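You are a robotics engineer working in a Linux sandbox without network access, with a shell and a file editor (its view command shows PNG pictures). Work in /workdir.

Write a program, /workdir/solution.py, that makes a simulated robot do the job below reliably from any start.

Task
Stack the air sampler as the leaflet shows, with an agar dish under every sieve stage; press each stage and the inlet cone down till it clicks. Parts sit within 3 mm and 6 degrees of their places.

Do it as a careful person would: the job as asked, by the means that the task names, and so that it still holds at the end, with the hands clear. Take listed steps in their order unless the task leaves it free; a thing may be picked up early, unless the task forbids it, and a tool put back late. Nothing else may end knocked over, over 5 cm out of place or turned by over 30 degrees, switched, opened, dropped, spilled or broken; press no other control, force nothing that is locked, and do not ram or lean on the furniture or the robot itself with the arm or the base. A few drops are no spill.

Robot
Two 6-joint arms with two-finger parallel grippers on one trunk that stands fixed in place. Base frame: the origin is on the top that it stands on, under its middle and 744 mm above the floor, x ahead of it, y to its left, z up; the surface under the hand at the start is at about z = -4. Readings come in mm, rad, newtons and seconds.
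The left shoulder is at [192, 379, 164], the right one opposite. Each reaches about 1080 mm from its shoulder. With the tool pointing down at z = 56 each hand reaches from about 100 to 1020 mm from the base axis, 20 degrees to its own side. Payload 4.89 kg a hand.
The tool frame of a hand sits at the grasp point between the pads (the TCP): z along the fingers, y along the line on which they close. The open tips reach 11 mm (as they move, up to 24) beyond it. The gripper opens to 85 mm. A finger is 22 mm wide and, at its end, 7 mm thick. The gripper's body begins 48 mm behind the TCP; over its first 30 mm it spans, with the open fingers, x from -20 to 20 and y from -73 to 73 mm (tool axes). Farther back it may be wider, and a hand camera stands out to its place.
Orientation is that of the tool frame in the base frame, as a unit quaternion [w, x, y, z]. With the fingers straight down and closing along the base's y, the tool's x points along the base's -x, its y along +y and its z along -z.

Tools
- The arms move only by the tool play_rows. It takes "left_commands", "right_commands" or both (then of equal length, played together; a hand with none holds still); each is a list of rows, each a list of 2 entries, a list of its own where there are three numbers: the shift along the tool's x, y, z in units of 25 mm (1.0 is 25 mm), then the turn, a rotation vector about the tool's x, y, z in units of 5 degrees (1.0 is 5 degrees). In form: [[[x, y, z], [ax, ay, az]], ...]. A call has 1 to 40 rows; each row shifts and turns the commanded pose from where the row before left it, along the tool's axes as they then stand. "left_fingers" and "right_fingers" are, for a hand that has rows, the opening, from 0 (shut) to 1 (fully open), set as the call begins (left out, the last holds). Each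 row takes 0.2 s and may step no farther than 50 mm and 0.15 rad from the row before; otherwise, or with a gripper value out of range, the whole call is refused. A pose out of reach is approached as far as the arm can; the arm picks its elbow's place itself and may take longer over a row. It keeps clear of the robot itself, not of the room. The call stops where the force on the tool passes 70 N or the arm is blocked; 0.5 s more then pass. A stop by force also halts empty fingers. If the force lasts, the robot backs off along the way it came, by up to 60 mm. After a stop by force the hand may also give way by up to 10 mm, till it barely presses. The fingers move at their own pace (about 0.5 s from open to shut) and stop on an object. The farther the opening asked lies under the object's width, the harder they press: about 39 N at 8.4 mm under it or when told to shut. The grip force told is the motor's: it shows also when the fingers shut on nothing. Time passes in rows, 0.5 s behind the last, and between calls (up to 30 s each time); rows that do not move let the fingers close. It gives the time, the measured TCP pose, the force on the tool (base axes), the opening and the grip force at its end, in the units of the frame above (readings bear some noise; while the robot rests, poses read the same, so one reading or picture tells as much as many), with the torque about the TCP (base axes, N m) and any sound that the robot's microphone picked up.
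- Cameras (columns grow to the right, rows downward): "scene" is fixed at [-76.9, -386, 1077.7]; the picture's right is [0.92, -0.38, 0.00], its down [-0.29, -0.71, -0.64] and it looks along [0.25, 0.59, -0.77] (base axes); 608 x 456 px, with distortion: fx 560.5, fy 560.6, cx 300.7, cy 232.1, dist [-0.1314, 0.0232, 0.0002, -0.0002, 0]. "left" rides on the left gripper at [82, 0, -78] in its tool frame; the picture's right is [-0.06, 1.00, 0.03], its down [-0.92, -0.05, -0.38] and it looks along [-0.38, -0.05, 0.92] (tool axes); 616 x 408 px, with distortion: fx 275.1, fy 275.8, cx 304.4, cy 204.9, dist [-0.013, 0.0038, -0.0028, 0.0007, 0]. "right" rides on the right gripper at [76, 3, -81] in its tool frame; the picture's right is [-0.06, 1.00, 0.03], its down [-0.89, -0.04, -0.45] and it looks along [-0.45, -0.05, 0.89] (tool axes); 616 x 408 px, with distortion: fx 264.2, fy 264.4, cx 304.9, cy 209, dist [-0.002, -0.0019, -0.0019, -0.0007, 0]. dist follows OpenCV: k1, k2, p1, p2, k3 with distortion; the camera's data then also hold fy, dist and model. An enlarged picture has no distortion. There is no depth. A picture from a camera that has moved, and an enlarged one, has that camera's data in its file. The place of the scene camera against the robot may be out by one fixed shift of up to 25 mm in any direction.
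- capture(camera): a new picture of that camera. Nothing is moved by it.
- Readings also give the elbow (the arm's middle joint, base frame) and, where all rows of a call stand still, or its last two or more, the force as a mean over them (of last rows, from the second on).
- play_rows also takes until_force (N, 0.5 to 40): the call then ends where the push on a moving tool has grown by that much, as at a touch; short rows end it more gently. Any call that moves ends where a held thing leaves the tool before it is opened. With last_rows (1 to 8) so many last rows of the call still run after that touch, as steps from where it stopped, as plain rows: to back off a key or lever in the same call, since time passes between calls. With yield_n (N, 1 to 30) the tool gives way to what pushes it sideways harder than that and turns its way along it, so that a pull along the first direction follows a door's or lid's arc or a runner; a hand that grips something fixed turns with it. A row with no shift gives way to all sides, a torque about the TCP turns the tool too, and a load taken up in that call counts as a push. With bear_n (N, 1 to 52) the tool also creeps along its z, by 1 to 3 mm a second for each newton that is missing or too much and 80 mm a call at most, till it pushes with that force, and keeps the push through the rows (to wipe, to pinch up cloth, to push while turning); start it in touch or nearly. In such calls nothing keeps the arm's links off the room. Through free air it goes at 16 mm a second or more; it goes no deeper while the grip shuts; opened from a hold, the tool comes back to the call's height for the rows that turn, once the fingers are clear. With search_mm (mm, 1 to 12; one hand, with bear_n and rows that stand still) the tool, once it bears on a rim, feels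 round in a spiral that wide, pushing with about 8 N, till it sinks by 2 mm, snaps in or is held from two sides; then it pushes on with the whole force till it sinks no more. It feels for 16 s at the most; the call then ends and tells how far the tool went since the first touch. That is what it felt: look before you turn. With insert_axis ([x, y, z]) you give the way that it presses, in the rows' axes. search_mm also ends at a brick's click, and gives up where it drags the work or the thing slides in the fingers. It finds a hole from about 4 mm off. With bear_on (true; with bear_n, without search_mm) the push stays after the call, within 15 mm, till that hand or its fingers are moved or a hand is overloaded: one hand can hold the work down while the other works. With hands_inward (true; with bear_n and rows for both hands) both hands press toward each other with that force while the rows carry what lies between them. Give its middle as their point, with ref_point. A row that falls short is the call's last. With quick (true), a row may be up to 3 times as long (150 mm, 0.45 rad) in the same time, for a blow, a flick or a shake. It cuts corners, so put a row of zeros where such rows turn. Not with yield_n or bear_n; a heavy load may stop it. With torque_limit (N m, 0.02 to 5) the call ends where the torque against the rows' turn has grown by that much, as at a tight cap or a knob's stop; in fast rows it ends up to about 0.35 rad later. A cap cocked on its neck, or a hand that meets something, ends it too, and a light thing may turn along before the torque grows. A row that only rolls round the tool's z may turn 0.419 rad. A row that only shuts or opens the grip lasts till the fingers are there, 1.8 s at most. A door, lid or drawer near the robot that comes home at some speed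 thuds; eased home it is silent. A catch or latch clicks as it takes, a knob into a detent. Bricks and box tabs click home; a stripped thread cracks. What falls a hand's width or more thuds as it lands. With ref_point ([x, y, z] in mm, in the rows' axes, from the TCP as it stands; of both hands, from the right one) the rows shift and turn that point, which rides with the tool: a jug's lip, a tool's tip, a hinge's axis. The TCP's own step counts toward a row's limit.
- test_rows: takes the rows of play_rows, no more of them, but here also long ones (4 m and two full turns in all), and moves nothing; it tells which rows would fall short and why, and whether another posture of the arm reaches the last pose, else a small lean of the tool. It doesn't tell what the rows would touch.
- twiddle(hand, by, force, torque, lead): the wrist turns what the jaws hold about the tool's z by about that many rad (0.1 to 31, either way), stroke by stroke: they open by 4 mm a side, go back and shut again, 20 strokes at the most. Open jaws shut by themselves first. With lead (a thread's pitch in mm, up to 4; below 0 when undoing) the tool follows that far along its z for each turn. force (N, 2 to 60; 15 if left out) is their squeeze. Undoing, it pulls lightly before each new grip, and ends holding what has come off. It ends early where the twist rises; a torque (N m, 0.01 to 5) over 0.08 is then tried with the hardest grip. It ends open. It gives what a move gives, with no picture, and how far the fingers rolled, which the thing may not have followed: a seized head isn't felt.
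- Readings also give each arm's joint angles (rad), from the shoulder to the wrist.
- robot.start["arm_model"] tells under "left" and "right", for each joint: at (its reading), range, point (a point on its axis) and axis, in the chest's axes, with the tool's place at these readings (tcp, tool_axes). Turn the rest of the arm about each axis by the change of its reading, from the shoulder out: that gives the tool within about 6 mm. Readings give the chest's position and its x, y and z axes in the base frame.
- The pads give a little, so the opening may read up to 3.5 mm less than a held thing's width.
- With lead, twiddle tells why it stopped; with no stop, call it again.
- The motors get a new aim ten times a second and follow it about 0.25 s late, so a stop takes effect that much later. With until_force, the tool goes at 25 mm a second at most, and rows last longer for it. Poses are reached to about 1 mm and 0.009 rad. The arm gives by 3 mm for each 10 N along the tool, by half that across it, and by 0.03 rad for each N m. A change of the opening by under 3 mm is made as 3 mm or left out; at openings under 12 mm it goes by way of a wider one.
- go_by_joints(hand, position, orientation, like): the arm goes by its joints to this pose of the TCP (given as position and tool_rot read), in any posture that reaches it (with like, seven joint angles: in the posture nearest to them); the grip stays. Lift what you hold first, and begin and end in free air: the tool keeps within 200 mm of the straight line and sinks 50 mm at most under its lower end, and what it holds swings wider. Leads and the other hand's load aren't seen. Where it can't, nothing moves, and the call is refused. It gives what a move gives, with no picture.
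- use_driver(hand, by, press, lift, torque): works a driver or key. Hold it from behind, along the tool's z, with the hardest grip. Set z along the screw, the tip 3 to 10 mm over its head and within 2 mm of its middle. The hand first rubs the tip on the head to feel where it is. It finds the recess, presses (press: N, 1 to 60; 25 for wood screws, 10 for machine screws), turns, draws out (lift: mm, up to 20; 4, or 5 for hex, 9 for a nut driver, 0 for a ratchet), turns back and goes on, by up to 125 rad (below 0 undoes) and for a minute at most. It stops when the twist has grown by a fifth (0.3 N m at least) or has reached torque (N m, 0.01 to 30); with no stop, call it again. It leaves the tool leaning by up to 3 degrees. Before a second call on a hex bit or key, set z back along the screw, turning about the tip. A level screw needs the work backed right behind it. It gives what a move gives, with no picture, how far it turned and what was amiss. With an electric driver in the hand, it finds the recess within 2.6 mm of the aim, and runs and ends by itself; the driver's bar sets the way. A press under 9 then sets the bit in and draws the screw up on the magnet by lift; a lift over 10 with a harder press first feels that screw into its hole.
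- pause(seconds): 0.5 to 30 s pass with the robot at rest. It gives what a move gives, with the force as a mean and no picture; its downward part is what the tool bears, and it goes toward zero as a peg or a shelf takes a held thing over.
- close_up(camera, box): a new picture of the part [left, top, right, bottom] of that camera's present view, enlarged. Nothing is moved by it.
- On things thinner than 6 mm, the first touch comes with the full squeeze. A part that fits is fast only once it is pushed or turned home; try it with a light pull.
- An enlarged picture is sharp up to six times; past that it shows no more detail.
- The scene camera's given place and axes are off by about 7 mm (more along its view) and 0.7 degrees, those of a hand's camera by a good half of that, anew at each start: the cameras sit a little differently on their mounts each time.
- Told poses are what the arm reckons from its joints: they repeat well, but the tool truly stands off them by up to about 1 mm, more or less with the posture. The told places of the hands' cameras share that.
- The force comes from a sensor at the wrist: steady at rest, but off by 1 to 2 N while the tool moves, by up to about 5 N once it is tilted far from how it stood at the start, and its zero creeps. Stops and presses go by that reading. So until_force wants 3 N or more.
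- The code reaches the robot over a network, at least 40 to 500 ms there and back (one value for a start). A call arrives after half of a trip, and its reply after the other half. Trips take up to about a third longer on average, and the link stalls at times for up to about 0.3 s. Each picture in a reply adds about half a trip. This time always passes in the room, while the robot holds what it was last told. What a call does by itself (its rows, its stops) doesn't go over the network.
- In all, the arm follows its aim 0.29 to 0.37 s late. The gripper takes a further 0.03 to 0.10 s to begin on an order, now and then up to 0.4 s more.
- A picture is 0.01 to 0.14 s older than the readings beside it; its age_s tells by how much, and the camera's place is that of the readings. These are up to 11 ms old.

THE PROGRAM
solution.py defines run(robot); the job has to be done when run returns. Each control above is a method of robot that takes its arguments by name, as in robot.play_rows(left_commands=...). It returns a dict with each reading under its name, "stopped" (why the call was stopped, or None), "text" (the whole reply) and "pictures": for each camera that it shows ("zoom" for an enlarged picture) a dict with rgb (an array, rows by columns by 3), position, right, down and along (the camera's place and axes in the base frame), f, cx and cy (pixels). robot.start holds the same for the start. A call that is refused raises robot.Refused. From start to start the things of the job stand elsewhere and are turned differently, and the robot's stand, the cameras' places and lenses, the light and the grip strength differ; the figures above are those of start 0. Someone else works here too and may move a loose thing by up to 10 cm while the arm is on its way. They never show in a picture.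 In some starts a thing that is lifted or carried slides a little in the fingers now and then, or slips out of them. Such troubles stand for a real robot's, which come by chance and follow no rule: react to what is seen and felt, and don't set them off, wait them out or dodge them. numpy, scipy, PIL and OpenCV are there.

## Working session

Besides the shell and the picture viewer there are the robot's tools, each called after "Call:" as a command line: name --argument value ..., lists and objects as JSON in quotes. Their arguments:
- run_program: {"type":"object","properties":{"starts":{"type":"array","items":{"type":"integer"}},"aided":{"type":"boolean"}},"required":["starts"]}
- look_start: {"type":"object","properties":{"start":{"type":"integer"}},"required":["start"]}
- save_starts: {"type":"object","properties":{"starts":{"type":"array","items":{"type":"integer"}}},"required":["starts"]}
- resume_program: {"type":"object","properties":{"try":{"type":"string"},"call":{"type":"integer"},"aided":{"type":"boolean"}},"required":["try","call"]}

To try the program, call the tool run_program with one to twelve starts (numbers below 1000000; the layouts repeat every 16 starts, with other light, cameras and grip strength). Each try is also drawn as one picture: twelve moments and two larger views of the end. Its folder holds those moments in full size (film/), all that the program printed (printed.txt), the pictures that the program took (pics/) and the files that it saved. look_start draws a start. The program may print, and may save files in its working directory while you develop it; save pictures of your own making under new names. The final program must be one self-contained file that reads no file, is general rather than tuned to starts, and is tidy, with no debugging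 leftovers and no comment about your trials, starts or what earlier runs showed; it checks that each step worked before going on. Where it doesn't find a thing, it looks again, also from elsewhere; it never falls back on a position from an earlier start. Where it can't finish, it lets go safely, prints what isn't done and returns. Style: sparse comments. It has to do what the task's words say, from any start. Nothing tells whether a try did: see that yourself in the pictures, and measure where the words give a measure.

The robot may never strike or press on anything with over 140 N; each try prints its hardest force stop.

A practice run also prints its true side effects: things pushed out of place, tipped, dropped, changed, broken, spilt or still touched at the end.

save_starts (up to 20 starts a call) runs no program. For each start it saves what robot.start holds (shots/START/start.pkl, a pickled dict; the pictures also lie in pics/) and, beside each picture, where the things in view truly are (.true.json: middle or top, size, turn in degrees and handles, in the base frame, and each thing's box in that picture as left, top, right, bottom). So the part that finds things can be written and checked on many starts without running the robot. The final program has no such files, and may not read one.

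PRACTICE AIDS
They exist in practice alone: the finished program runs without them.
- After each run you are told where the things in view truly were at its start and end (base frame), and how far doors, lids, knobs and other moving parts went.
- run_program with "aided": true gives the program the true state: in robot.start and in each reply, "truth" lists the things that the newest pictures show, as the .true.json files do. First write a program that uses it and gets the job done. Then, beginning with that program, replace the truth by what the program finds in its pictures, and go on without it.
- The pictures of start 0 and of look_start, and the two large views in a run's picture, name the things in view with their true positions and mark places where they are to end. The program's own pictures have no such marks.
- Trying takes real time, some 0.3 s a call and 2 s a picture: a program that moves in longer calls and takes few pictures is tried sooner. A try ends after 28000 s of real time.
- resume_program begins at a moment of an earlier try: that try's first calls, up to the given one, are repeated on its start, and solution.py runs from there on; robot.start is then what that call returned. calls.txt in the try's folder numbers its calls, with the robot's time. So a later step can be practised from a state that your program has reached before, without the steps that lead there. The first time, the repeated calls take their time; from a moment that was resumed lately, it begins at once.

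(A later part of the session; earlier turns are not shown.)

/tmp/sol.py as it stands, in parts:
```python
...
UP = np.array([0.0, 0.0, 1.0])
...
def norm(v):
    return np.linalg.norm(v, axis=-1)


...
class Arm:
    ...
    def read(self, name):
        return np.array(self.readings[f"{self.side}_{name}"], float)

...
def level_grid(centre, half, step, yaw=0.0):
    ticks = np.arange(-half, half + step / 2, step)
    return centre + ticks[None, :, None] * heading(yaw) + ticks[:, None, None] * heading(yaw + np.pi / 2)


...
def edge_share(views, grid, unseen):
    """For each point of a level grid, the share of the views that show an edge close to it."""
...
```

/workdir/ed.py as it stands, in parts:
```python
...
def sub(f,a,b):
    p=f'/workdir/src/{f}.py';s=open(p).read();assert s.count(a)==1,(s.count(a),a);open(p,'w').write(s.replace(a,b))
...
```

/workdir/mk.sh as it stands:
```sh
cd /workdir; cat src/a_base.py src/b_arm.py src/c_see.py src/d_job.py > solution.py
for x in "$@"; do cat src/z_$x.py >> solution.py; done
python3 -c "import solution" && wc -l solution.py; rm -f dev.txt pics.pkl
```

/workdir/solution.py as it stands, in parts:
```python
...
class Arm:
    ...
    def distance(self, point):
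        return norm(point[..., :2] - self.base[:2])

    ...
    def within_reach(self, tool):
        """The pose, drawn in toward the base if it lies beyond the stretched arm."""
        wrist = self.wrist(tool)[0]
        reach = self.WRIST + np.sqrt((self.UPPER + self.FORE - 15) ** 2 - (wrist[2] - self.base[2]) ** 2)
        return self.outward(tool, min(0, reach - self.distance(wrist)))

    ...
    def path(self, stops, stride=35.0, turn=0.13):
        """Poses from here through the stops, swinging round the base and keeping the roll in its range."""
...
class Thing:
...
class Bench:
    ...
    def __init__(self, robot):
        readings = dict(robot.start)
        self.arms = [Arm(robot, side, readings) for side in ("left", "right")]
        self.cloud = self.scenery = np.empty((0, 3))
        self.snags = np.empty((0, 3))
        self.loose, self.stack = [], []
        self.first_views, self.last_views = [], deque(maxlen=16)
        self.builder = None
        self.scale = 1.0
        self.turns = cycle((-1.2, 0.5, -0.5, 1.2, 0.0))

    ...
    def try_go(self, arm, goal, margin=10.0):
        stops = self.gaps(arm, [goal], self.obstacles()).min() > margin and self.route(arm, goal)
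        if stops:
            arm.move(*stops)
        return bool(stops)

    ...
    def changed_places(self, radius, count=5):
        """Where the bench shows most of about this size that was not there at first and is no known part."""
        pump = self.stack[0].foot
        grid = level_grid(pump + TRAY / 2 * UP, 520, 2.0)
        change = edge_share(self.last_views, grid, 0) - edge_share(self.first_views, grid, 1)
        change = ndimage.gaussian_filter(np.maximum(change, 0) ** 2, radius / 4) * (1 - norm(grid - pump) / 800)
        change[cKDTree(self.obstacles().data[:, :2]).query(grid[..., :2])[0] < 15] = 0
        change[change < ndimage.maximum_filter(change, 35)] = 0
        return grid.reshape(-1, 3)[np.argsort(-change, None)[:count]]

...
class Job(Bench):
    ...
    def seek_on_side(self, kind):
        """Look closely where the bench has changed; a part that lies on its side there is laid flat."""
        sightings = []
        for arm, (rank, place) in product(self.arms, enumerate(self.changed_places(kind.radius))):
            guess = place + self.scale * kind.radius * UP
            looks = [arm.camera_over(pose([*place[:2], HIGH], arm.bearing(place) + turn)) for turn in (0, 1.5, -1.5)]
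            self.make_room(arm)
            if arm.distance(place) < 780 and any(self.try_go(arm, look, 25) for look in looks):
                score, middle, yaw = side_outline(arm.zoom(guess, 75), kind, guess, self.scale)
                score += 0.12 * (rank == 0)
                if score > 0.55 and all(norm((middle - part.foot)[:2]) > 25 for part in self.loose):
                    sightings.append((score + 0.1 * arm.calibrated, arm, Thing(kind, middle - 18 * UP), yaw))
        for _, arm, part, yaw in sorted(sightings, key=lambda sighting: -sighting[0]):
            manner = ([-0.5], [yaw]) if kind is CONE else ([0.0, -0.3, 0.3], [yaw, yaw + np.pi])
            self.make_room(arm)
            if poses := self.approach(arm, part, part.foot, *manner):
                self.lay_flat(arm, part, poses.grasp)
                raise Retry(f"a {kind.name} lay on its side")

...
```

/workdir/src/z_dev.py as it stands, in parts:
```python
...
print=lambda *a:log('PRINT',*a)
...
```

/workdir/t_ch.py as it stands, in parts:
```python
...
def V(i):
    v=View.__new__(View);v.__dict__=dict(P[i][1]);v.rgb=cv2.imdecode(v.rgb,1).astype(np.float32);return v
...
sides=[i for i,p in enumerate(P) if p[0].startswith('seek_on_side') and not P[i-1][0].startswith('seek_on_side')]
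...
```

```bash
cd /workdir && cat src/a_base.py src/b_arm.py
```

```text
"""Stack the six-stage air sampler: dish, stage, ..., inlet cone. Lengths in mm, angles in rad."""
from collections import Counter, deque, namedtuple
from dataclasses import dataclass, replace
from itertools import cycle, product

import cv2
import numpy as np
from scipy import ndimage
from scipy.cluster.hierarchy import fcluster, linkage
from scipy.optimize import least_squares, linear_sum_assignment, minimize
from scipy.spatial import cKDTree
from scipy.spatial.transform import Rotation

UP = np.array([0.0, 0.0, 1.0])
STILL = [[0.0, 0.0, 0.0], [0.0, 0.0, 0.0]]
HIGH = 380.0
OPEN = 85.0
COMPASS = np.arange(24) * np.pi / 12

Poses = namedtuple("Poses", "look grasp")


class Retry(Exception):
    """A step did not work, and may be tried again."""


class GiveUp(Exception):
    """The job cannot go on."""


def norm(v):
    return np.linalg.norm(v, axis=-1)


def unit(v):
    return v / np.maximum(norm(v), 1e-9)[..., None]


def wrap(angle):
    return (angle + np.pi) % (2 * np.pi) - np.pi


def heading(angle):
    return np.stack([np.cos(angle), np.sin(angle), np.zeros_like(angle)], -1)


def tip_reach(opening):
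    return np.interp(opening, [0, 25, 37, 46, 56, 70, 85], [24.1, 23.9, 22.8, 21.7, 19.8, 16.4, 11.0])


def pose(point, yaw, tilt=0.0):
    """A tool pose: TCP, the heading that its camera faces, and its lean about the closing line."""
    return np.array([*point, yaw, tilt], float)


def raised(tool, by):
    return tool + np.array([0, 0, by, 0, 0])


def at_height(tool, z):
    return raised(tool, z - tool[2])


def leaning(tool, tilt):
    return pose(tool[:3], tool[3], tilt)


def axes(tool):
    yaw, tilt = tool[..., 3], tool[..., 4, None]
    ahead = heading(yaw)
    x = UP * np.sin(tilt) - ahead * np.cos(tilt)
    z = -UP * np.cos(tilt) - ahead * np.sin(tilt)
    return np.stack([x, np.cross(z, x), z], -1)


def shifted(tool, by):
    """The pose moved along its own axes."""
    return tool + np.r_[axes(tool) @ by, 0, 0]


def fingertips(tool, opening):
    corners = [(x, side * (opening / 2 + 3), tip_reach(opening)) for x in (-9, 9) for side in (-1, 1)]
    return tool[:3] + corners @ axes(tool).T


class View:
    """A picture with its camera. The mount correction is shared, so it may be learnt later."""

    def __init__(self, picture, correction):
        self.rgb = np.ascontiguousarray(picture["rgb"], np.float32)
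        self.size = np.array(self.rgb.shape[1::-1])
        self.told_place = np.array(picture["position"], float)
        self.told_axes = np.array([picture[k] for k in ("right", "down", "along")], float).T
        self.focal = np.array([picture["f"], picture.get("fy", picture["f"])], float)
        self.middle = np.array([picture["cx"], picture["cy"]], float)
        self.dist = np.array(picture.get("dist", np.zeros(5)), float)
        self.correction = correction
        self.robot_spheres = []

    @property
    def place(self):
        return self.told_place + self.told_axes @ self.correction[:3]

    @property
    def axes(self):
        return self.told_axes @ cv2.Rodrigues(self.correction[3:])[0]

    def project(self, points):
        v = (points - self.place) @ self.axes
        depth = np.maximum(v[..., 2], 1e-3)
        x, y = v[..., 0] / depth, v[..., 1] / depth
        r2 = x * x + y * y
        k1, k2, p1, p2, k3 = self.dist
        gain = 1 + r2 * (k1 + r2 * (k2 + r2 * k3))
        bent = np.stack([x * gain + 2 * p1 * x * y + p2 * (r2 + 2 * x * x),
                         y * gain + 2 * p2 * x * y + p1 * (r2 + 2 * y * y)], -1)
        return np.where((r2 < 4)[..., None], bent * self.focal + self.middle, -1e4)

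    def sample(self, points):
        """Colours at a grid of base-frame points, and which of them are in the picture."""
        pixels = self.project(points).astype(np.float32)
        inside = np.all((pixels >= 0) & (pixels <= self.size - 1), -1)
        return cv2.remap(self.rgb, pixels, None, cv2.INTER_LINEAR, borderMode=cv2.BORDER_REPLICATE), inside

    def shows(self, point):
        ring = polar_grid(point, [45], 8)
        return np.all(self.sample(ring)[1] & ~self.hidden(ring))

    def hidden(self, points):
        """Which points the robot itself covers."""
        rays = unit(points - self.place)
        covered = np.zeros(points.shape[:-1], bool)
        for centre, radius in self.robot_spheres:
            way = centre - self.place
            if norm(way) > radius + 18:
                covered |= rays @ way > np.sqrt(way @ way - (radius + 8) ** 2)
        return covered


class Arm:
    UPPER, FORE, OFFSET, WRIST, HAND = 425.0, 392.0, 134.0, 100.0, 242.0

    def __init__(self, robot, side, readings):
        self.robot, self.side, self.readings = robot, side, readings
        self.base = np.add(robot.start["arm_model"][side]["point"][0], robot.start["chest position"])
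        self.inward = 1.0 if side == "right" else -1.0
        self.correction = np.zeros(6)
        self.calibrated = False
        self.load = None
        self.lens = self.capture()
        position, turn = self.frame()
        self.lens.told_place = turn.T @ (self.lens.told_place - position)
        self.lens.told_axes = turn.T @ self.lens.told_axes
        # The lean that puts the view straight down midway between the picture's edge and a held part.
        camera, edge = self.lens.told_place, self.lens.told_axes @ [0, -self.lens.middle[1] / self.lens.focal[1], 1]
        self.peek = (np.arctan2(-edge[0], edge[2]) + np.arctan2(camera[0] - STAGE.radius, 24 - camera[2])) / 2

    def read(self, name):
        return np.array(self.readings[f"{self.side}_{name}"], float)

    def frame(self):
        return self.read("position"), Rotation.from_quat(np.roll(self.read("tool_rot"), -1)).as_matrix()

    @property
    def tool(self):
        position, turn = self.frame()
        return pose(position, np.arctan2(-turn[0, 1], turn[1, 1]), np.arctan2(turn[2, 0], -turn[2, 2]))

    @property
    def width(self):
        return float(self.read("gripper_width"))

    def distance(self, point):
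        return norm(point[..., :2] - self.base[:2])

    def bearing(self, point):
        return np.arctan2(point[..., 1] - self.base[1], point[..., 0] - self.base[0])

    def wrist(self, tool):
        """The wrist's centre, and the heading of the plane in which the links swing."""
        centre = tool[..., :3] - self.HAND * axes(tool)[..., 2]
        aside = np.arcsin(np.minimum(1, self.OFFSET / self.distance(centre)))
        return centre, self.bearing(centre) - self.inward * aside

    def roll(self, tool):
        return wrap(tool[..., 3] - self.wrist(tool)[1])

    def rest(self, swing):
        """A high pose, swung outward by this angle."""
        return at_height(pose(self.base + 370 * heading(-self.inward * swing), -self.inward * swing), HIGH)

    def outward(self, tool, by):
        return tool + np.r_[by * heading(self.bearing(tool)), 0, 0]

    def above(self, tool, by):
        """The pose raised by this much; close to the base it gives way outward as it rises."""
        return self.outward(raised(tool, by), np.clip(160 - self.distance(tool), 0, 0.8 * abs(by)))

    def within_reach(self, tool):
        """The pose, drawn in toward the base if it lies beyond the stretched arm."""
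        wrist = self.wrist(tool)[0]
        reach = self.WRIST + np.sqrt((self.UPPER + self.FORE - 15) ** 2 - (wrist[2] - self.base[2]) ** 2)
        return self.outward(tool, min(0, reach - self.distance(wrist)))

    def detour(self, goal, height, radius):
        """Stops to the goal that cross over at no less than this height and this distance from the base."""
        up, over = (self.within_reach(at_height(tool, max(tool[2], height))) for tool in (self.tool, goal))
        wide = [self.outward(tool, radius - self.distance(tool)) for tool in (up, over) if self.distance(tool) < radius]
        return [up, *wide, over, goal]

    def spheres(self, path, opening):
        """Centres (one set for each pose) and radii of spheres that cover the hand, its load and the arm."""
        centres, radii = zip(self.hand_spheres(path, opening), self.link_spheres(path))
        return np.concatenate(centres, 1), np.concatenate(radii)

    def hand_spheres(self, path, opening):
        half, tip = opening / 2, tip_reach(opening)
        finger = [(x, half + 4, tip - z, 5) for x in (-6, 6) for z in (5, 15, 25)]
        finger += [(0, half + 12, tip - 42, 15), (0, half / 2 + 32, -38, 18), (0, 50, -62, 23), (0, 18, -70, 23)]
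        camera = self.lens.told_place
        hand = finger + [(x, -y, z, r) for x, y, z, r in finger] + [(0, 0, z, 45) for z in (-115, -150, -190)]
        hand += [(camera[0], y, camera[2] - 10, 28) for y in (-15, 15)] + [(0, 0, -self.HAND, 62)]
        if self.load:
            radius = self.load.kind.radius
            hand += [(*(radius - 6) * heading(a)[:2], tip, 6) for a in np.arange(8) * np.pi / 4]
        hand = np.array(hand)
        return path[:, None, :3] + hand[:, :3] @ axes(path).transpose(0, 2, 1), hand[:, 3]

    def link_spheres(self, path):
        wrist, swing = self.wrist(path)
        aside = heading(swing + self.inward * np.pi / 2)
        knuckle = wrist - self.inward * self.WRIST * unit(np.cross(axes(path)[..., 2], aside))
        end = knuckle - self.OFFSET * aside
        span, along = norm(end - self.base)[:, None], unit(end - self.base)
        out = np.minimum((span ** 2 + self.UPPER ** 2 - self.FORE ** 2) / (2 * span), self.UPPER)
        elbow = self.base + out * along + np.sqrt(self.UPPER ** 2 - out ** 2) * self.inward * np.cross(along, aside)
        shoulder = self.base + 155 * aside
        centres, radii = [], []
        for a, b, radius, count in ((wrist, knuckle, 48, 3), (knuckle, end - 30 * aside, 50, 5), (end, elbow, 50, 9),
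                                    (elbow + 140 * aside, shoulder, 62, 9), (shoulder, self.base + 0 * aside, 62, 4)):
            centres.append(np.linspace(a, b, count, axis=1))
            radii.append(np.full(count, radius))
        return np.concatenate(centres, 1), np.concatenate(radii)

    def own_gap(self, path, opening):
        """How near the hand comes to the thick links of its own arm: upper arm and shoulder."""
        (centres, radii), (links, link_radii) = self.hand_spheres(path, opening), self.link_spheres(path)
        gaps = norm(centres[:, :, None] - links[:, None]) - radii[:, None] - link_radii
        return gaps[..., link_radii > 60].min()

    def gaps_to(self, other, path, opening):
        """How near each sphere of this arm comes to the other arm."""
        (centres, radii), (theirs, their_radii) = self.spheres(path, opening), other.spheres(other.tool[None], OPEN)
        return (norm(centres[:, :, None] - theirs) - their_radii).min((0, 2)) - radii

    def path(self, stops, stride=35.0, turn=0.13):
        """Poses from here through the stops, swinging round the base and keeping the roll in its range."""
        polar = [np.array([self.distance(t), self.bearing(t), t[2], self.wrist(t)[1] + self.roll(t), t[4]])
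                 for t in (self.tool, *stops)]
        legs = []
        for a, b in zip(polar, polar[1:]):
            length = norm((b - a)[:3] * [1, max(a[0], b[0]), 1])
            count = int(max(length / stride, norm((b - a)[3:]) / turn)) + 1
            legs.append(np.linspace(a, b, count + 1))
        steps = np.concatenate(legs)[1:]
        return np.c_[self.base[:2] + steps[:, :1] * heading(steps[:, 1])[:, :2], steps[:, 2:]]

    def rows(self, path):
        position, turn = self.frame()
        rows = []
        for tool in path:
            spin = Rotation.from_matrix(turn.T @ axes(tool)).as_rotvec(degrees=True)
            rows.append([(turn.T @ (tool[:3] - position) / 25).tolist(), (spin / 5).tolist()])
            position, turn = tool[:3], axes(tool)
        return rows

    def reaches(self, stops):
        try:
            reply = self.robot.test_rows(**{f"{self.side}_commands": self.rows(self.path(stops, 120, 0.45))})
        except self.robot.Refused:
            return False
        return not any("short" in key for key in reply)

    def play(self, rows, opening=None, **options):
        if opening is not None:
            options[f"{self.side}_fingers"] = float(np.clip(opening / OPEN, 0, 1))
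        reply = self.robot.play_rows(**{f"{self.side}_commands": rows}, **options)
        self.readings.update(reply)
        if not reply["stopped"] and rows[0] is not STILL and any("out of reach" in key for key in reply):
            raise Retry("a pose is out of reach")
        return reply

    def move(self, *stops, stride=35.0):
        rows = self.rows(self.path(stops, stride))
        for first in range(0, len(rows), 40):
            reply = self.play(rows[first:first + 40])
            if "left the tool" in str(reply["stopped"]) and not self.load and len(stops) == 1:
                # Fingers that come off a pressed rim are taken for a lost grip.
                reply = self.play(self.rows(self.path(stops, stride)))
            if reply["stopped"]:
                raise Retry(reply["stopped"])

    def rise(self, by):
        """Go up, swerving from or toward the base if need be; tell whether that could be done."""
        for swerve in (0, 15, -15, 45, -45):
            goal = self.outward(self.above(self.tool, by), swerve)
            if self.reaches([goal]):
                self.move(goal, stride=12)
                return True
        return False

    def settle(self, goal):
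        self.move(goal, stride=15)
        error = goal - self.tool
        if norm(error[:2]) > 0.8:
            self.move(np.r_[goal[:3] - 0.4 * error[:3], goal[3:]])

    def feel(self, goal):
        """Move gently toward the goal; tell whether something was touched on the way."""
        stride = max(2.0, norm((goal - self.tool)[:3]) / 30)
        return bool(self.play(self.rows(self.path([goal], stride)), until_force=4)["stopped"])

    def fingers(self, opening):
        if self.play([STILL] * 2, opening)["stopped"]:
            self.play([STILL] * 2, opening)

    def grips(self, width, excess=8.0):
        return self.read("grasp_force") > 6 and width - 6 < self.width < width + excess

    def capture(self):
        return View(self.robot.capture(camera=self.side)["pictures"][self.side], self.correction)

    def zoom(self, point, radius):
        position, turn = self.frame()
        ring = point + radius * heading(np.arange(12) * np.pi / 6)
        pixels = np.clip(self.lens.project((ring - position) @ turn), 0, self.lens.size)
        if np.ptp(pixels, axis=0).min() < 20:
            raise Retry("the place is out of view")
        box = [int(v) for v in (*pixels.min(0), *pixels.max(0))]
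        return View(self.robot.close_up(camera=self.side, box=box)["pictures"]["zoom"], self.correction)

    def camera_over(self, tool):
        """A pose at the same height whose camera stands straight above this pose's TCP, and sees it."""
        tool = leaning(tool, max(tool[4], self.peek))
        return tool - np.r_[(axes(tool) @ self.lens.place)[:2], 0, 0, 0]
```

```bash
cd /workdir && sed -n 290,410p src/d_job.py; cat t_ch.py; cat ed.py
```

```text
        found = self.search(wanted, [arm.base + [290, 0, 0] for arm in self.arms])
        if not found or found[0].kind is not PUMP:
            raise Retry("the pump is not to be seen")
        stages = self.name_stages(found, 45)
        if len(stages) < len(HUES) or any(hue_gap(stage.hue, HUES[stage.name]) > 30 for stage in stages):
            raise Retry("not all stages are to be seen")
        self.hues = {stage.name: stage.hue for stage in stages}
        self.map_scenery(found)
        self.first_views = list(self.last_views)
        self.stack, self.loose = found[:1], found[1:]
        self.builder = self.nearest_arms(found[0].foot)[0]

    def name_stages(self, things, doubt):
        """Share out the colours still to be stacked; a stage that matches none gets one that is left over."""
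        stages = [thing for thing in things if thing.kind is STAGE]
        colours = [name for kind, name in self.to_do if kind is STAGE]
        gaps = hue_gap([stage.hue for stage in stages], [self.hues[name] for name in colours])
        for i, j in zip(*linear_sum_assignment(np.minimum(gaps, doubt) ** 2 + np.arange(len(colours)))):
            stages[i].name = colours[j]
        return stages

    def gauge(self):
        """Calibrate the builder's camera on the pump, and feel the height of the base's rim."""
        arm, pump = self.builder, self.stack[0]
        self.scale = self.calibrate(arm, pump, 8.0)
        self.sizes = [self.scale]
        seen = pump.foot + self.scale * PUMP.height * UP
        yaw = self.stack_poses(Thing(DISH, seen)).grasp[3]
        on_rim = self.rim_pose(pump, yaw)
        arm.fingers(self.rim_opening(pump))
        self.go(arm, raised(on_rim, 35))
        self.rim_height = self.feel_rim(on_rim, 22)
        arm.move(raised(on_rim, 35))
        arm.correction[:3] += UP @ axes(arm.camera_over(on_rim)) @ arm.lens.told_axes * (self.rim_height - seen[2])
        pump.foot[2] += self.rim_height - seen[2]
        for part in self.loose:
            part.foot[2] = pump.foot[2] + TRAY

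    def find_parts(self, kind):
        """Find the loose parts of a kind anew: on the table, on the pump or on the stack."""
        pump = self.stack[0]
        others = [part for part in self.loose if part.kind is not kind]
        spans = {pump.foot[2] + TRAY: (60, np.inf), pump.foot[2] + 0.8 * PUMP.height: (30, PUMP.radius),
                 self.rim_height: (0, 35)}

        def plausible(thing):
            near, far = spans[min(spans, key=lambda level: abs(level - thing.foot[2]))]
            taken = any(norm(thing.foot - other.foot) < 22 for other in others)
            return near <= norm((thing.foot - pump.foot)[:2]) < far and not taken

        count = sum(each is kind for each, _ in self.to_do)
        known = [part.foot for part in self.loose if part.kind is kind] or [pump.foot]
        found = self.search({kind: count}, [np.median(known, 0)], [pump.foot], spans, plausible)
        self.name_stages(found, 13)
        self.loose, self.unsure = others + found, False

    def find_stack(self):
        top = self.stack[-1]
        found = self.search({top.kind: 1}, [top.foot], [], [top.foot[2]], lambda t: norm(t.foot - top.foot) < 130)
        if not found:
            if top.kind is DISH:
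                self.stack.pop()
            raise Retry("the top of the stack is not to be seen")
        self.shift_stack(found[0].foot)
        self.stack_lost = False

    def let_go(self, arm):
        """Put back what the hand still holds, or else put it down on the spot, and lift the hand clear."""
        if arm.load and arm.read("grasp_force") > 6 and arm.width > 8:
            if self.route(arm, arm.above(self.last_grasp, LIFT)):
                self.set_down(arm, self.last_grasp)
            else:
                self.release(arm, at_height(arm.tool, self.last_grasp[2] - TRAY))
        arm.load = None
        if self.unsure and arm.tool[2] < HIGH - 60:
            arm.rise(45)

    def shift_stack(self, axis):
        for thing in self.stack:
            thing.foot = np.r_[axis[:2], thing.foot[2]]

    def stack_poses(self, part):
        poses = self.approach(self.builder, part, self.stack[-1].foot + self.scale * self.stack[-1].kind.height * UP)
        if poses is None:
            raise Retry("the stack is out of reach")
        return poses

    def on_stack(self, part):
        return norm((part.foot - self.stack[-1].foot)[:2]) < 35

    def tries(self, part):
        """How often taking this part from where it lies has come to nothing."""
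        return sum(norm((part.foot - place)[:2]) < 25 for place in self.tried)

    def add_next(self):
        arm, (kind, name) = self.builder, self.to_do[0]
        if self.stack_lost:
            self.find_stack()
        if self.unsure or all(part.name != name for part in self.loose):
            self.find_parts(kind)
        choice = [part for part in self.loose if part.name == name]
        choice.sort(key=lambda part: (not self.on_stack(part), self.tries(part), abs(arm.distance(part.foot) - 400)))
        if not choice:
            self.seek_on_side(kind)
            raise Retry(f"no {name} is to be seen")
        self.make_room(arm)
        part = choice[0]
        if not (self.on_stack(part) and self.finish(part)):
            part, poses = self.choose(choice)
            grasp = self.take_aim(arm, part, poses)
            if part.upturned:
                self.turn_over(part)
                raise Retry(f"a {kind.name} lay upside down")
            closest = hue_gap(part.hue, list(self.hues.values())).min()
            if kind is STAGE and hue_gap(part.hue, self.hues[name]) > closest + 7:
                raise Retry(f"this stage is not the {name} one")
            self.put_on(part, self.pick(arm, part, grasp))
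            if not self.finish(part):
                raise Retry(f"the {kind.name} is not home")
            self.tried.pop()
        self.loose.remove(part)
import pickle,numpy as np,cv2,sys
import importlib.util,os
os.system('cat src/a_base.py src/b_arm.py src/c_see.py src/d_job.py > /tmp/sol.py'); sys.path.insert(0,'/tmp')
from sol import *
f=open('runs/038_start5/pics.pkl','rb');P=[]
try:
    while 1: P.append(pickle.load(f))
except EOFError: pass
def V(i):
    v=View.__new__(View);v.__dict__=dict(P[i][1]);v.rgb=cv2.imdecode(v.rgb,1).astype(np.float32);return v
wide=[i for i,p in enumerate(P) if p[0].startswith('wide') and 'overlook' in p[0]]
firstz=next(i for i,p in enumerate(P) if 'calibrate' in p[0])
first=[V(i) for i in wide if i<firstz][-16:]
cor={}
for i in wide[::-1]: cor.setdefault(tuple(P[i][1]['focal']),P[i][1]['correction'])
for v in first: v.correction=cor[tuple(v.focal)]
sides=[i for i,p in enumerate(P) if p[0].startswith('seek_on_side') and not P[i-1][0].startswith('seek_on_side')]
pump=np.array([355,443,-3.])
grid=level_grid(pump+2*UP,520,2.0);F=edge_share(first,grid,1)
for s in sides[:3]:
    L=edge_share([V(i) for i in wide if i<s][-16:] if 0 else [V(i) for i in [i for i in wide if i<s][-16:]],grid,0)
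    ch=ndimage.gaussian_filter(np.maximum(L-F,0)**2,19.5/4)*(1-norm(grid-pump)/800);c=ch.copy()
    c[c<ndimage.maximum_filter(c,35)]=0
    o=np.argsort(-c,None)[:60];g=grid.reshape(-1,3)[o]
    print(s,[(k,round(float(c.flat[o[k]]/c.max()),2)) for k in range(60) if norm(g[k,:2]-[133,113])<35])
cv2.imwrite('v/a.png',np.hstack([F*255,L*255,ch/ch.max()*255]))
import re
def sub(f,a,b):
    p=f'/workdir/src/{f}.py';s=open(p).read();assert s.count(a)==1,(s.count(a),a);open(p,'w').write(s.replace(a,b))
def fn(f,name,new):
    p=f'/workdir/src/{f}.py';s=open(p).read()
    m=re.search(rf'^( *)def {name}\(.*\n(?:\1 +.*\n|\n(?=\1 +\S))*',s,re.M);assert m,name
    open(p,'w').write(s[:m.start()]+new.lstrip('\n')+s[m.end()+(0 if new else 1):])
```

```bash
cd /workdir && cat src/c_see.py
```

```text
@dataclass(frozen=True)
class Kind:
    """Nominal shape of a round thing. Its plainest circle has the radius `edge` and the height `face`."""
    name: str
    radius: float
    height: float
    face: float
    edge: float
    rim: float


DISH = Kind("dish", 19.5, 12.5, 8.0, 18.0, 19.0)
STAGE = Kind("stage", 29.0, 24.5, 24.5, 25.1, 23.0)
CONE = Kind("cone", 29.0, 55.0, 55.0, 10.4, 11.4)
PUMP = Kind("pump", 100.0, 62.0, 57.5, 4.95, 23.0)
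PITCH, RECESS, TRAY = 20.0, 4.5, 4.0
GRIP_HEIGHT, PLAY, PAD_GIVE, LIFT, FULL_LEAN = 5.0, 15.0, 0.5, 42.0, 1.1
# Hues of the stages in the leaflet's order, from the finest sieve (6) up to the coarsest (1).
HUES = {"purple": 266, "blue": 220, "green": 140, "yellow": 42, "orange": 21, "red": 3}


@dataclass(eq=False)
class Thing:
    kind: Kind
    foot: np.ndarray
    score: float = 0.0
    sure: bool = True
    hue: float = 0.0
    name: str = ""
    upturned: bool = False


def hue_gap(a, b):
    return abs((np.subtract.outer(a, b) + 180) % 360 - 180)


def level_grid(centre, half, step, yaw=0.0):
    ticks = np.arange(-half, half + step / 2, step)
    return centre + ticks[None, :, None] * heading(yaw) + ticks[:, None, None] * heading(yaw + np.pi / 2)


def polar_grid(centre, radii, count):
    return centre + np.asarray(radii)[:, None, None] * heading(np.arange(count) * 2 * np.pi / count)


def edge_field(colours, faint):
    """Edges as complex numbers: their clearness (0 to 1), at twice the angle of their normal."""
    slope = cv2.Scharr(colours, -1, 1, 0) / 32 + 1j * cv2.Scharr(colours, -1, 0, 1) / 32
    return (slope ** 2).sum(-1) / ((abs(slope) ** 2).sum(-1) + faint ** 2)


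def roundness(colours, inside, radii, faint):
    """For each pixel, how fully edges follow a circle round it, at the best of these radii in pixels."""
    lines = inside * edge_field(colours, faint)
    ticks = np.arange(-int(max(radii)) - 2, int(max(radii)) + 3)
    offset = ticks + 1j * ticks[:, None]
    best = np.zeros(inside.shape)
    for radius in radii:
        ring = np.maximum(0, 1 - abs(abs(offset) - radius))
        ring = ring / ring.sum() * np.exp(2j * np.angle(offset))
        best = np.maximum(best, cv2.filter2D(lines.real, -1, ring.real) + cv2.filter2D(lines.imag, -1, ring.imag))
    return best


def appraise(view, kind, centre):
    """How well (0 to 1) the colours round a centre suit a kind, and the hue of a stage's band."""
    colours = view.sample(polar_grid(centre, np.arange(34), 24))[0] + 10
    light = np.log(colours.mean(-1))
    tint = np.log(colours) - light[..., None]
    hue = 0.0
    if kind is DISH:
        red = tint[..., 0] - tint[..., 1]
        merit = np.median(red[4:15].mean(0) - red[22:26].min(0)) / 0.22
    elif kind is STAGE:
        band = colours[23:31] / np.median(colours[:15], (0, 1))
        vivid = np.ptp(band, axis=-1)
        mix = unit((band * vivid[..., None] ** 3).sum((0, 1)))
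        hue = cv2.cvtColor(mix.astype(np.float32)[None, None], cv2.COLOR_RGB2HSV)[0, 0, 0]
        upright = min(np.median(vivid.max(0)) / 0.08, 2 - norm(tint[:15]).mean() / 0.25)
        coloured_all_over = np.percentile(norm(tint[8:23]), 70, 1).min() > 0.16
        merit = max(upright, 0.95 * coloured_all_over)
    else:
        edge = round(kind.edge)
        hole = np.percentile(light[edge + 1:edge + 9].max(0) - light[:edge - 2].mean(0), 10)
        merit = min(hole / 0.5, 2 - norm(tint[12:] - np.median(tint[12:], (0, 1))).mean() / 0.05)
    return np.clip(merit, 0, 1), hue


def upside_down(view, kind, centre, size):
    """From below, a dish is pale; a stage shows its band's colour in place of bare metal, and another edge."""
    ring = np.log(view.sample(polar_grid(centre, [0.78 * kind.edge], 48))[0][0] + 10)
    if kind is DISH:
        return np.percentile(ring[:, 0] - ring[:, 1], 90) < 0.45
    return kind is STAGE and abs(size - 1) > 0.06 and np.median(norm(ring - ring.mean(1, keepdims=True))) > 0.16


def spot(view, kind, level, step=1.5):
    """Things of a kind that seem to stand at this level."""
    grid = level_grid(np.r_[view.place[:2], level + kind.face], 1.15 * (view.place[2] - level - kind.face), step)
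    flat, sizes = view.sample(grid), np.linspace(0.87, 1.08, 5) / step
    rounds = roundness(*flat, sizes * kind.edge, 4.0)
    if kind is PUMP:
        rounds *= np.minimum(1, 2 * roundness(*flat, sizes * (kind.rim - 1.5), 4.0))
    things = []
    for peak in zip(*np.nonzero((rounds == ndimage.maximum_filter(rounds, 15)) & (rounds > 0.5))):
        window = tuple(slice(max(0, i - 2), i + 3) for i in peak)
        weights = np.maximum(0, rounds[window] - 0.8 * rounds[peak])
        centre = np.tensordot(weights, grid[window]) / weights.sum()
        merit, hue = appraise(view, kind, centre)
        from_above = unit(view.place - centre)[2] > np.cos(0.5)
        things.append(Thing(kind, centre - kind.face * UP, rounds[peak] * merit, from_above, hue, kind.name))
    return [thing for thing in things if thing.score > 0.5]


def spot_twice(pair, kind, level):
    """Things that both views of a pair show at about this level."""
    first, second = (spot(view, kind, level) for view in pair)
    return [replace(a, score=(a.score + b.score) / 2 - 0.01 * parallax)
            for a in first for b in second if (parallax := norm(a.foot - b.foot)) < 5]


def distinct(things):
    """The best sighting at each place, best first."""
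    kept = []
    for thing in sorted(things, key=lambda thing: -0.2 * thing.sure - thing.score):
        if all(norm((thing.foot - other.foot)[:2]) > 28 for other in kept):
            kept.append(thing)
    return kept


def relief(pair, step=1.5):
    """Points of all that stands up from the table, from the parallax between two views."""
    first, second = pair
    baseline = second.place - first.place
    grid = level_grid(first.place * [1, 1, 0], 620, step, np.arctan2(baseline[1], baseline[0]))
    (a, inside_a), (b, inside_b) = first.sample(grid), second.sample(grid)
    matcher = cv2.StereoSGBM_create(-8, 96, 7, 600, 2400, 1, 31, 15, 150, 1)
    shift = matcher.compute(a.astype(np.uint8), b.astype(np.uint8)) / 16
    texture = ndimage.uniform_filter(abs(cv2.Scharr(a.mean(-1), -1, 1, 0)) / 32, 3)
    row, column = np.nonzero((shift > 3) & (texture > 3) & ndimage.binary_erosion(inside_a & inside_b, iterations=5))
    share = shift[row, column, None] / (shift[row, column, None] + norm(baseline) / step)
    points = grid[row, column] * (1 - share) + first.place * share
    points = points[~(first.hidden(points) | second.hidden(points))]
    cells, counts = np.unique(np.round(points, -1), axis=0, return_counts=True)
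    cells = cells[counts >= 6]
    return cells[cKDTree(cells).query_ball_point(cells, 25, return_length=True) >= 4]


def whole_board(points, near):
    """The full rectangle of the largest steep plane near a place, since blank margins show no parallax."""
    points = points[norm(points - near) < 520]
    if len(points) < 100:
        return np.empty((0, 3))
    a, b, c = np.random.default_rng(0).choice(points, (3, 3000))
    normals = unit(np.cross(b - a, c - a))
    planes = (abs((points - p) @ n) < 12 for p, n in zip(a, normals) if norm(n[:2]) > 0.8)
    board = points[max(planes, key=np.sum, default=points[:, 2] > np.inf)]
    if len(board) < 80:
        return np.empty((0, 3))
    labels = fcluster(linkage(board[:, :2]), 45, "distance")
    board = board[labels == np.bincount(labels).argmax()]
    normal = np.linalg.eigh(np.cov(board.T))[1][:, 0]
    level = unit(np.cross(UP, normal))
    basis = np.array([level, np.cross(normal, level)])
    flat = (board - board.mean(0)) @ basis.T
    (left, bottom), (right, top) = np.percentile(flat, (0.5, 99.5), 0) + [[-15, -15], [15, 25]]
    return board.mean(0) + np.mgrid[left:right:45j, bottom:top:28j].reshape(2, -1).T @ basis


def bare_table(view, grid, samples):
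    """Where a level grid is plain, and of one piece and colour with most of the sample points."""
    colours, inside = view.sample(grid)
    tint = unit(colours + 10)
    plain = inside & ~view.hidden(grid)
    plain &= ndimage.gaussian_gradient_magnitude(np.log(colours[..., 0] + 10), 1) < 0.025
    if (plain & samples).any():
        plain &= norm(tint - np.median(tint[plain & samples], 0)) < 0.05
    return ndimage.binary_propagation(plain & samples, mask=plain)


def edge_share(views, grid, unseen):
    """For each point of a level grid, the share of the views that show an edge close to it."""
    hits, count = 0.5 * unseen, 0.5
    for view in views:
        colours, inside = view.sample(grid)
        shown = inside & ~view.hidden(grid)
        steps = ndimage.morphological_gradient(np.log(cv2.blur(colours, (2, 2)) + 10), (3, 3, 1))
        hits, count = hits + shown * ndimage.maximum_filter(norm(steps) > 0.16, 5), count + shown
    return hits / count


def side_outline(view, kind, guess, scale, slack=35):
    """Match the band of a part that lies on its side: the score, its middle, and the heading of its foot."""
    grid = level_grid(guess, slack + 40, 1.0)
    lines = edge_field(cv2.GaussianBlur(view.sample(grid)[0], (0, 0), 1.0), 1.0)
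    t = np.linspace(-0.85, 0.85, 14)
    band, across = 0.49 * min(kind.height, PITCH), 1.02j * kind.radius
    sag = 0.4 * kind.radius * np.sqrt(1 - t ** 2) * (kind is CONE)
    strokes = scale * np.array([band + sag + across * t, band - sag + across * t, -band - sag + across * t,
                                band * t + across, band * t - across])
    matches = []
    for yaw in np.arange(60) * np.pi / 30:
        points = strokes * np.exp(1j * yaw)
        normals = np.exp(-2j * np.angle(1j * np.gradient(points, axis=1)))
        fits = [(np.roll(lines, (-round(p.imag), -round(p.real)), (0, 1)) * normal).real
                for p, normal in zip(points.flat, normals.flat)]
        fits = np.reshape(fits, points.shape + lines.shape).mean(1)
        fit = (fits.min(0) + fits.mean(0)) / 2 * (norm(grid - guess) < slack)
        matches.append((fit.max(), grid.reshape(-1, 3)[fit.argmax()], yaw))
    return max(matches, key=lambda match: match[0])


def straight_edges(view, centre, radius):
    """Points along straight edges, such as a tray's rim, that pass close by a round thing."""
    lines, strengths = [], []
    for yaw in np.arange(72) * np.pi / 72:
        grid = level_grid(centre, radius + 22, 1.0, yaw)
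        colours, inside = view.sample(grid)
        clear = inside & (norm(grid - centre) > 1.15 * radius + 2)
        clear = clear[2:] & clear[:-2]
        steps = np.clip(np.log((colours[2:] + 10) / (colours[:-2] + 10)), -0.15, 0.15) * clear[..., None]
        strengths.append(norm(steps.sum(1)) / np.maximum(clear.sum(1), 30))
        lines.append(grid[1:-1, ::4])
    return np.array(lines)[np.array(strengths) > max(0.16, 0.9 * np.max(strengths))].reshape(-1, 3)


def centre_rings(view, guess, inner, outer, channels=np.eye(3)):
    """The point near the guess round which the edges between two radii are most concentric."""
    def blur(shift, step):
        rings = view.sample(polar_grid(guess + [*shift, 0], np.arange(inner, outer, step / 2), 120))[0]
        change = norm((rings[2:] - rings[:-2]) @ channels)
        return -(change / (change + 6)).mean(1).var()

    shift = min(np.mgrid[-3:3:13j, -3:3:13j].reshape(2, -1).T, key=lambda shift: blur(shift, 0.8))
    options = {"initial_simplex": shift + 0.25 * np.eye(3, 2), "xatol": 0.01, "fatol": 1}
    return guess + [*minimize(blur, shift, (0.4,), "Nelder-Mead", options=options).x, 0]


def roundest(view, kind, guess, slack, step=0.5):
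    """Rough centre of the kind's edge circle near the guess."""
    grid = level_grid(guess, 1.2 * kind.edge + slack, step)
    colours, inside = view.sample(grid)
    radii = np.arange(0.86, 1.12, 0.02) * kind.edge / step
    rounds = roundness(cv2.GaussianBlur(colours, (0, 0), 0.7), inside, radii, 3.0) * (norm(grid - guess) < slack)
    if rounds.max() < 0.5:
        raise Retry(f"the {kind.name} is not where it was")
    return grid[np.unravel_index(rounds.argmax(), rounds.shape)]


def trace(view, kind, guess, slack):
    """Exact centre and relative size of the edge circle of a thing that is seen from above."""
    channels = [[1.0], [-1.0], [0.0]] if kind is DISH else np.eye(3)
    inner, outer = kind.edge * np.array((0.85, 1.35) if kind is CONE else (0.7, 1.15))
    centre = centre_rings(view, roundest(view, kind, guess, slack), inner, outer, channels)
    if appraise(view, kind, centre)[0] < 0.2:
        raise Retry(f"something else is where the {kind.name} was")
    sizes = np.arange(0.8, 1.15, 0.001)
    profile = view.sample(polar_grid(centre, sizes * kind.edge, 120))[0].mean(1)
    if kind is DISH:
        signal = profile[:, 1] - profile[:, 0]
    elif kind is STAGE:
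        signal = norm(np.cross(profile, unit(profile[0])))
    else:
        signal = profile.sum(1)
    rise = ndimage.gaussian_filter1d(signal, 12, order=1)
    first = np.argmax(rise >= 0.5 * rise.max())
    return centre, sizes[first + rise[first:first + 40].argmax()]
```

```bash
cd /workdir && sed -n 272,292p src/d_job.py && cat > t_ch2.py <<'E'
exec(open('t_ch.py').read().split("grid=level_grid")[0])
grid=level_grid(pump+2*UP,520,2.0)
for un in (1,0.5,0.35,0.2):
  F=edge_share(first,grid,un)
  for s in sides[:3]:
    L=edge_share([V(i) for i in [i for i in wide if i<s][-16:]],grid,0)
    ch=ndimage.gaussian_filter(np.maximum(L-F,0)**2,19.5/4)*(1-norm(grid-pump)/800);c=ch.copy()
    for b in ([60,420],[60,-420]): c[norm(grid[...,:2]-b)<130]=0
    c[norm(grid-pump)<115]=0
    c[c<ndimage.maximum_filter(c,35)]=0
    o=np.argsort(-c,None)[:60];g=grid.reshape(-1,3)[o]
    print(un,s,[(k,round(float(c.flat[o[k]]/c.max()),2)) for k in range(60) if norm(g[k,:2]-[133,113])<35], g[:6,:2].round().tolist())
E
python3 t_ch2.py
```

```text
                    self.let_go(arm)
                return step()
            except Retry as trouble:
                print(f"Trouble: {trouble}.")
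                self.unsure = True
        raise GiveUp("a step keeps failing")

    def prepare(self):
        self.loose, self.stack, self.unsure = [], [], False
        self.survey()
        self.gauge()

    def survey(self):
        for arm in self.arms:
            arm.move(at_height(arm.tool, HIGH))
        for arm in sorted(self.arms, key=lambda arm: -arm.inward * arm.bearing(arm.tool)):
            arm.move(arm.rest(0.0))
        wanted = Counter([PUMP] + [kind for kind, _ in self.steps])
        found = self.search(wanted, [arm.base + [290, 0, 0] for arm in self.arms])
        if not found or found[0].kind is not PUMP:
            raise Retry("the pump is not to be seen")
1 138 [] [[421.0, 205.0], [619.0, 241.0], [675.0, 253.0], [725.0, 227.0], [713.0, 477.0], [419.0, 539.0]]
1 158 [] [[401.0, 203.0], [679.0, 57.0], [55.0, 551.0], [623.0, 173.0], [677.0, 251.0], [721.0, 233.0]]
1 178 [] [[363.0, 199.0], [55.0, 551.0], [675.0, 59.0], [623.0, 173.0], [629.0, 239.0], [767.0, 137.0]]
0.5 138 [] [[419.0, 205.0], [619.0, 241.0], [173.0, 97.0], [673.0, 253.0], [55.0, 7.0], [725.0, 227.0]]
0.5 158 [(3, 0.64)] [[393.0, 201.0], [55.0, 551.0], [679.0, 57.0], [139.0, 115.0], [623.0, 173.0], [677.0, 251.0]]
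0.5 178 [(3, 0.58)] [[363.0, 199.0], [55.0, 551.0], [675.0, 59.0], [135.0, 113.0], [623.0, 173.0], [629.0, 239.0]]
0.35 138 [] [[419.0, 205.0], [173.0, 97.0], [55.0, 5.0], [-37.0, 305.0], [619.0, 241.0], [673.0, 253.0]]
0.35 158 [(0, 1.0)] [[137.0, 113.0], [393.0, 201.0], [55.0, 551.0], [679.0, 57.0], [43.0, 187.0], [-1.0, 137.0]]
0.35 178 [(0, 1.0)] [[135.0, 113.0], [363.0, 199.0], [55.0, 551.0], [675.0, 59.0], [41.0, 189.0], [7.0, 147.0]]
0.2 138 [] [[173.0, 99.0], [55.0, 5.0], [385.0, 201.0], [-41.0, 305.0], [619.0, 241.0], [-69.0, 125.0]]
0.2 158 [(0, 1.0)] [[137.0, 113.0], [393.0, 201.0], [43.0, 187.0], [-1.0, 137.0], [55.0, 551.0], [33.0, 41.0]]
0.2 178 [(0, 1.0)] [[135.0, 113.0], [363.0, 199.0], [55.0, 551.0], [41.0, 189.0], [-15.0, 301.0], [33.0, 41.0]]
```

```bash
cd /workdir && cat > /tmp/e.py <<'E'
import sys; sys.path.insert(0,'/workdir')
from ed import *
sub('d_job',"""edge_share(self.first_views, grid, 1)
""","""edge_share(self.first_views, grid, 0.4)
""")
sub('d_job',"""        change[change < ndimage.maximum_filter(change, 35)] = 0
""","""        change[np.minimum(*(arm.distance(grid) for arm in self.arms)) < 135] = 0
        for place in self.found_empty:
            change[norm(grid - place) < 40] *= 0.5
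        change[change < ndimage.maximum_filter(change, 35)] = 0
""")
sub('d_job',"""        self.first_views, self.last_views = [], deque(maxlen=16)
""","""        self.first_views, self.last_views = [], deque(maxlen=16)
        self.found_empty = []
""")
sub('d_job',"""        self.loose.remove(part)
        self.stack.append(part)
""","""        self.loose.remove(part)
        self.stack.append(part)
        self.found_empty.clear()
""")
sub('d_job',"""any(self.try_go(arm, look, 25) for look in looks):""","""any(self.try_go(arm, arm.within_reach(look), 25) for look in looks):""")
sub('d_job',"""                    sightings.append((score + 0.1 * arm.calibrated, arm, Thing(kind, middle - 18 * UP), yaw))
""","""                    sightings.append((score + 0.1 * arm.calibrated, arm, Thing(kind, middle - 18 * UP), yaw))
                elif arm is self.builder:
                    self.found_empty.append(place)
""")
E
python3 /tmp/e.py && sh mk.sh dev edge flip && awk 'length>120' solution.py; cat src/z_edge.py src/z_flip.py
```

```text
1412 solution.py
    PICS.append(0);pickle.dump((w,{**v.__dict__,'rgb':cv2.imencode('.png',v.rgb.astype(np.uint8),[cv2.IMWRITE_PNG_COMPRESSION,1])[1]}),PF);PF.flush()
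def who(): return '<'.join(f.function for f in inspect.stack(0)[2:7] if f.function not in('w','persist','run','_run','add_next','<module>'))
hook(Arm,'play',lambda r,a,rows,opening=None,**k: log(f"  {r['time']:.0f}",a.side[0],who(),len(rows),k or'',a.tool,'F',a.read('wrist_force'),'w',a.width,a.read('grasp_force'),(r['stopped']or'')[:200].replace('the force on the tool changed by as much as was asked','touch'),r.get('heard','')))
hook(None,'spot_twice',lambda r,p,k,l: log(' spot',len(PICS)-2,k.name,[(int(t.foot[0]),int(t.foot[1]),round(float(t.score),2)) for t in r]))
hook(Bench,'search',lambda r,*a: log('SEARCH',[(t.name,int(t.foot[0]),int(t.foot[1]),round(float(t.score),2),int(t.hue)) for t in r]))
    if any('short' in k for k in r): log('  NOREACH',a.side[0],who(),len(stops),stops[-1],r["text"].replace("\n"," ")[28:200]);return False
            h=np.array([0,0,16.]);j.go(a,shifted(leaning(shifted(a.tool,h),FULL_LEAN-np.pi/2),-h));a.feel(at_height(a.tool,p.foot[2]+12));a.fingers(j.width(p)+14);a.load=None

def stand(r,j):
    a=j.builder
    if len(j.to_do) in(12,3,1):
        name=j.to_do[0][1];p=next((p for p in j.loose if p.name==name),None)
        if not p: return
        try:
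            j.make_room(a)
            poses=j.relocate(p,tilts=[FULL_LEAN],swing=-np.pi/2)
            j.pick(a,p,j.take_aim(a,p,poses))
            h=np.array([0,0,16.]);j.go(a,shifted(leaning(shifted(a.tool,h),FULL_LEAN-np.pi/2),-h));a.feel(at_height(a.tool,p.foot[2]+12));a.fingers(j.width(p)+14);a.load=None
            a.move(shifted(a.tool,[0,0,-70]));j.tried.pop();log('STOOD',name)
        except Retry as e: log('STANDFAIL',e)
        j.unsure=True
hook(Job,'add_next',stand)

def flip(r,j):
    a=j.builder
    for name in('dish','purple'):
        p=min((p for p in j.loose if p.name==name),key=lambda p:abs(a.distance(p.foot)-400))
        try: j.make_room(a);j.turn_over(p);log('FLIPPED',name)
        except Retry as e: log('FLIPFAIL',e)
        j.unsure=True
        for arm in j.arms:j.let_go(arm)
hook(Job,'prepare',flip)
```

Call:
run_program --starts '[5,2]' --aided true

```text
start 5: the program ran to its end; ended at 2015 s after 1561 calls; force stops 0; side effects: none; picture: runs/039_start5/film.png
truly, at the start (base frame, mm): small agar dish middle [211.0, 143.0, 8.0], turned 161.0 degrees; small agar dish middle [249.0, 40.0, 8.0], turned -53.0 degrees; small agar dish middle [331.0, 147.0, 8.0], turned 98.0 degrees; small agar dish middle [332.0, 55.0, 8.0], turned -102.0 degrees; small agar dish middle [393.0, 140.0, 8.0], turned 23.0 degrees; small agar dish middle [414.0, 67.0, 8.0], turned -56.0 degrees; purple sieve stage middle [198.0, 775.0, 14.0], turned -123.0 degrees; blue sieve stage middle [289.0, 677.0, 14.0], turned 128.0 degrees; green sieve stage middle [219.0, 700.0, 14.0], turned 174.0 degrees; yellow sieve stage middle [281.0, 790.0, 14.0], turned 139.0 degrees; orange sieve stage middle [545.0, 717.0, 10.0], turned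 131.0 degrees; red sieve stage middle [422.0, 702.0, 14.0], turned -50.0 degrees; inlet cone middle [472.0, 98.0, 30.0], turned 67.0 degrees; agar tray middle [348.0, 102.0, 5.0], turned -85.0 degrees; air sampler pump middle [355.0, 443.0, 29.0], turned -98.0 degrees; sampler leaflet middle [616.0, 434.0, 132.0], turned -88.0 degrees
truly, at the end (base frame, mm): purple sieve stage middle [356.0, 443.0, 69.0], turned 20.0 degrees; blue sieve stage middle [356.0, 443.0, 89.0], turned 22.0 degrees; green sieve stage middle [356.0, 443.0, 110.0], turned 113.0 degrees; yellow sieve stage middle [356.0, 443.0, 130.0], turned 94.0 degrees; orange sieve stage middle [356.0, 443.0, 150.0], turned 86.0 degrees; red sieve stage middle [356.0, 443.0, 171.0], turned -35.0 degrees; inlet cone middle [356.0, 443.0, 207.0], turned -9.0 degrees; air sampler pump middle [356.0, 443.0, 29.0], turned -98.0 degrees; sampler leaflet middle [616.0, 434.0, 132.0], turned -88.0 degrees

start 2: the program ran to its end; ended at 2018 s after 1616 calls; force stops 0; side effects: none; picture: runs/039_start2/film.png
truly, at the start (base frame, mm): small agar dish middle [212.0, 87.0, 8.0], turned -93.0 degrees; small agar dish middle [222.0, -12.0, 8.0], turned -11.0 degrees; small agar dish middle [294.0, 120.0, 8.0], turned -179.0 degrees; small agar dish middle [285.0, 29.0, 8.0], turned 57.0 degrees; small agar dish middle [383.0, 86.0, 8.0], turned 146.0 degrees; small agar dish middle [343.0, -11.0, 8.0], turned 82.0 degrees; purple sieve stage middle [308.0, 658.0, 14.0], turned -89.0 degrees; blue sieve stage middle [503.0, 627.0, 14.0], turned 122.0 degrees; green sieve stage middle [402.0, 641.0, 14.0], turned 147.0 degrees; yellow sieve stage middle [483.0, 545.0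, 14.0], turned -164.0 degrees; orange sieve stage middle [376.0, 575.0, 14.0], turned 178.0 degrees; red sieve stage middle [252.0, 593.0, 14.0], turned -133.0 degrees; inlet cone middle [439.0, 62.0, 28.0], turned -100.0 degrees; sampler leaflet middle [619.0, 199.0, 121.0], turned -84.0 degrees; agar tray middle [318.0, 51.0, 5.0], turned -89.0 degrees; blue plug middle [521.0, -185.0, 6.0], turned 176.0 degrees
truly, at the end (base frame, mm): purple sieve stage middle [396.0, 334.0, 64.0], turned -131.0 degrees; blue sieve stage middle [396.0, 334.0, 82.0], turned 137.0 degrees; green sieve stage middle [396.0, 334.0, 101.0], turned 118.0 degrees; yellow sieve stage middle [396.0, 334.0, 119.0], turned -150.0 degrees; orange sieve stage middle [396.0, 334.0, 138.0], turned 148.0 degrees; red sieve stage middle [396.0, 334.0, 157.0], turned -119.0 degrees; inlet cone middle [396.0, 334.0, 189.0], turned -70.0 degrees; air sampler pump middle [396.0, 334.0, 27.0], turned -101.0 degrees; sampler leaflet middle [619.0, 199.0, 121.0], turned -84.0 degrees; fermenter controller middle [507.0, -570.0, 66.0], turned 94.0 degrees; blue plug middle [482.0, -784.0, 6.0], turned 176.0 degrees
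```

```bash
cd /workdir && sh mk.sh && awk 'length>120' solution.py; python3 -m pyflakes solution.py 2>&1 | head; grep -n "truth\|open(\|pickle\|log(f\|import os" solution.py; python3 - <<'E'
import ast,re,collections
s=open('/workdir/solution.py').read()
t=ast.parse(s)
names=[n.name for n in ast.walk(t) if isinstance(n,(ast.FunctionDef,ast.ClassDef))]
names+=[x.id for n in t.body if isinstance(n,ast.Assign) for x in ast.walk(n.targets[0]) if isinstance(x,ast.Name)]
names+=[a.asname or a.name for n in t.body if isinstance(n,(ast.Import,ast.ImportFrom)) for a in n.names]
names+=re.findall(r'self\.(\w+)\s*[,=]',s)
print([n for n in set(names) if len(re.findall(r'\b'+n+r'\b',s))<2])
E
cp solution.py solution_v40.py; grep -n "#" solution.py
```

```text
1321 solution.py
python3.13: No module named pyflakes
[]
154:        # The lean that puts the view straight down midway between the picture's edge and a held part.
298:                # Fingers that come off a pressed rim are taken for a lost grip.
365:# Hues of the stages in the leaflet's order, from the finest sieve (6) up to the coarsest (1).
1242:                # The part may have slid in the fingers: its height on the rim tells by how much.
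```

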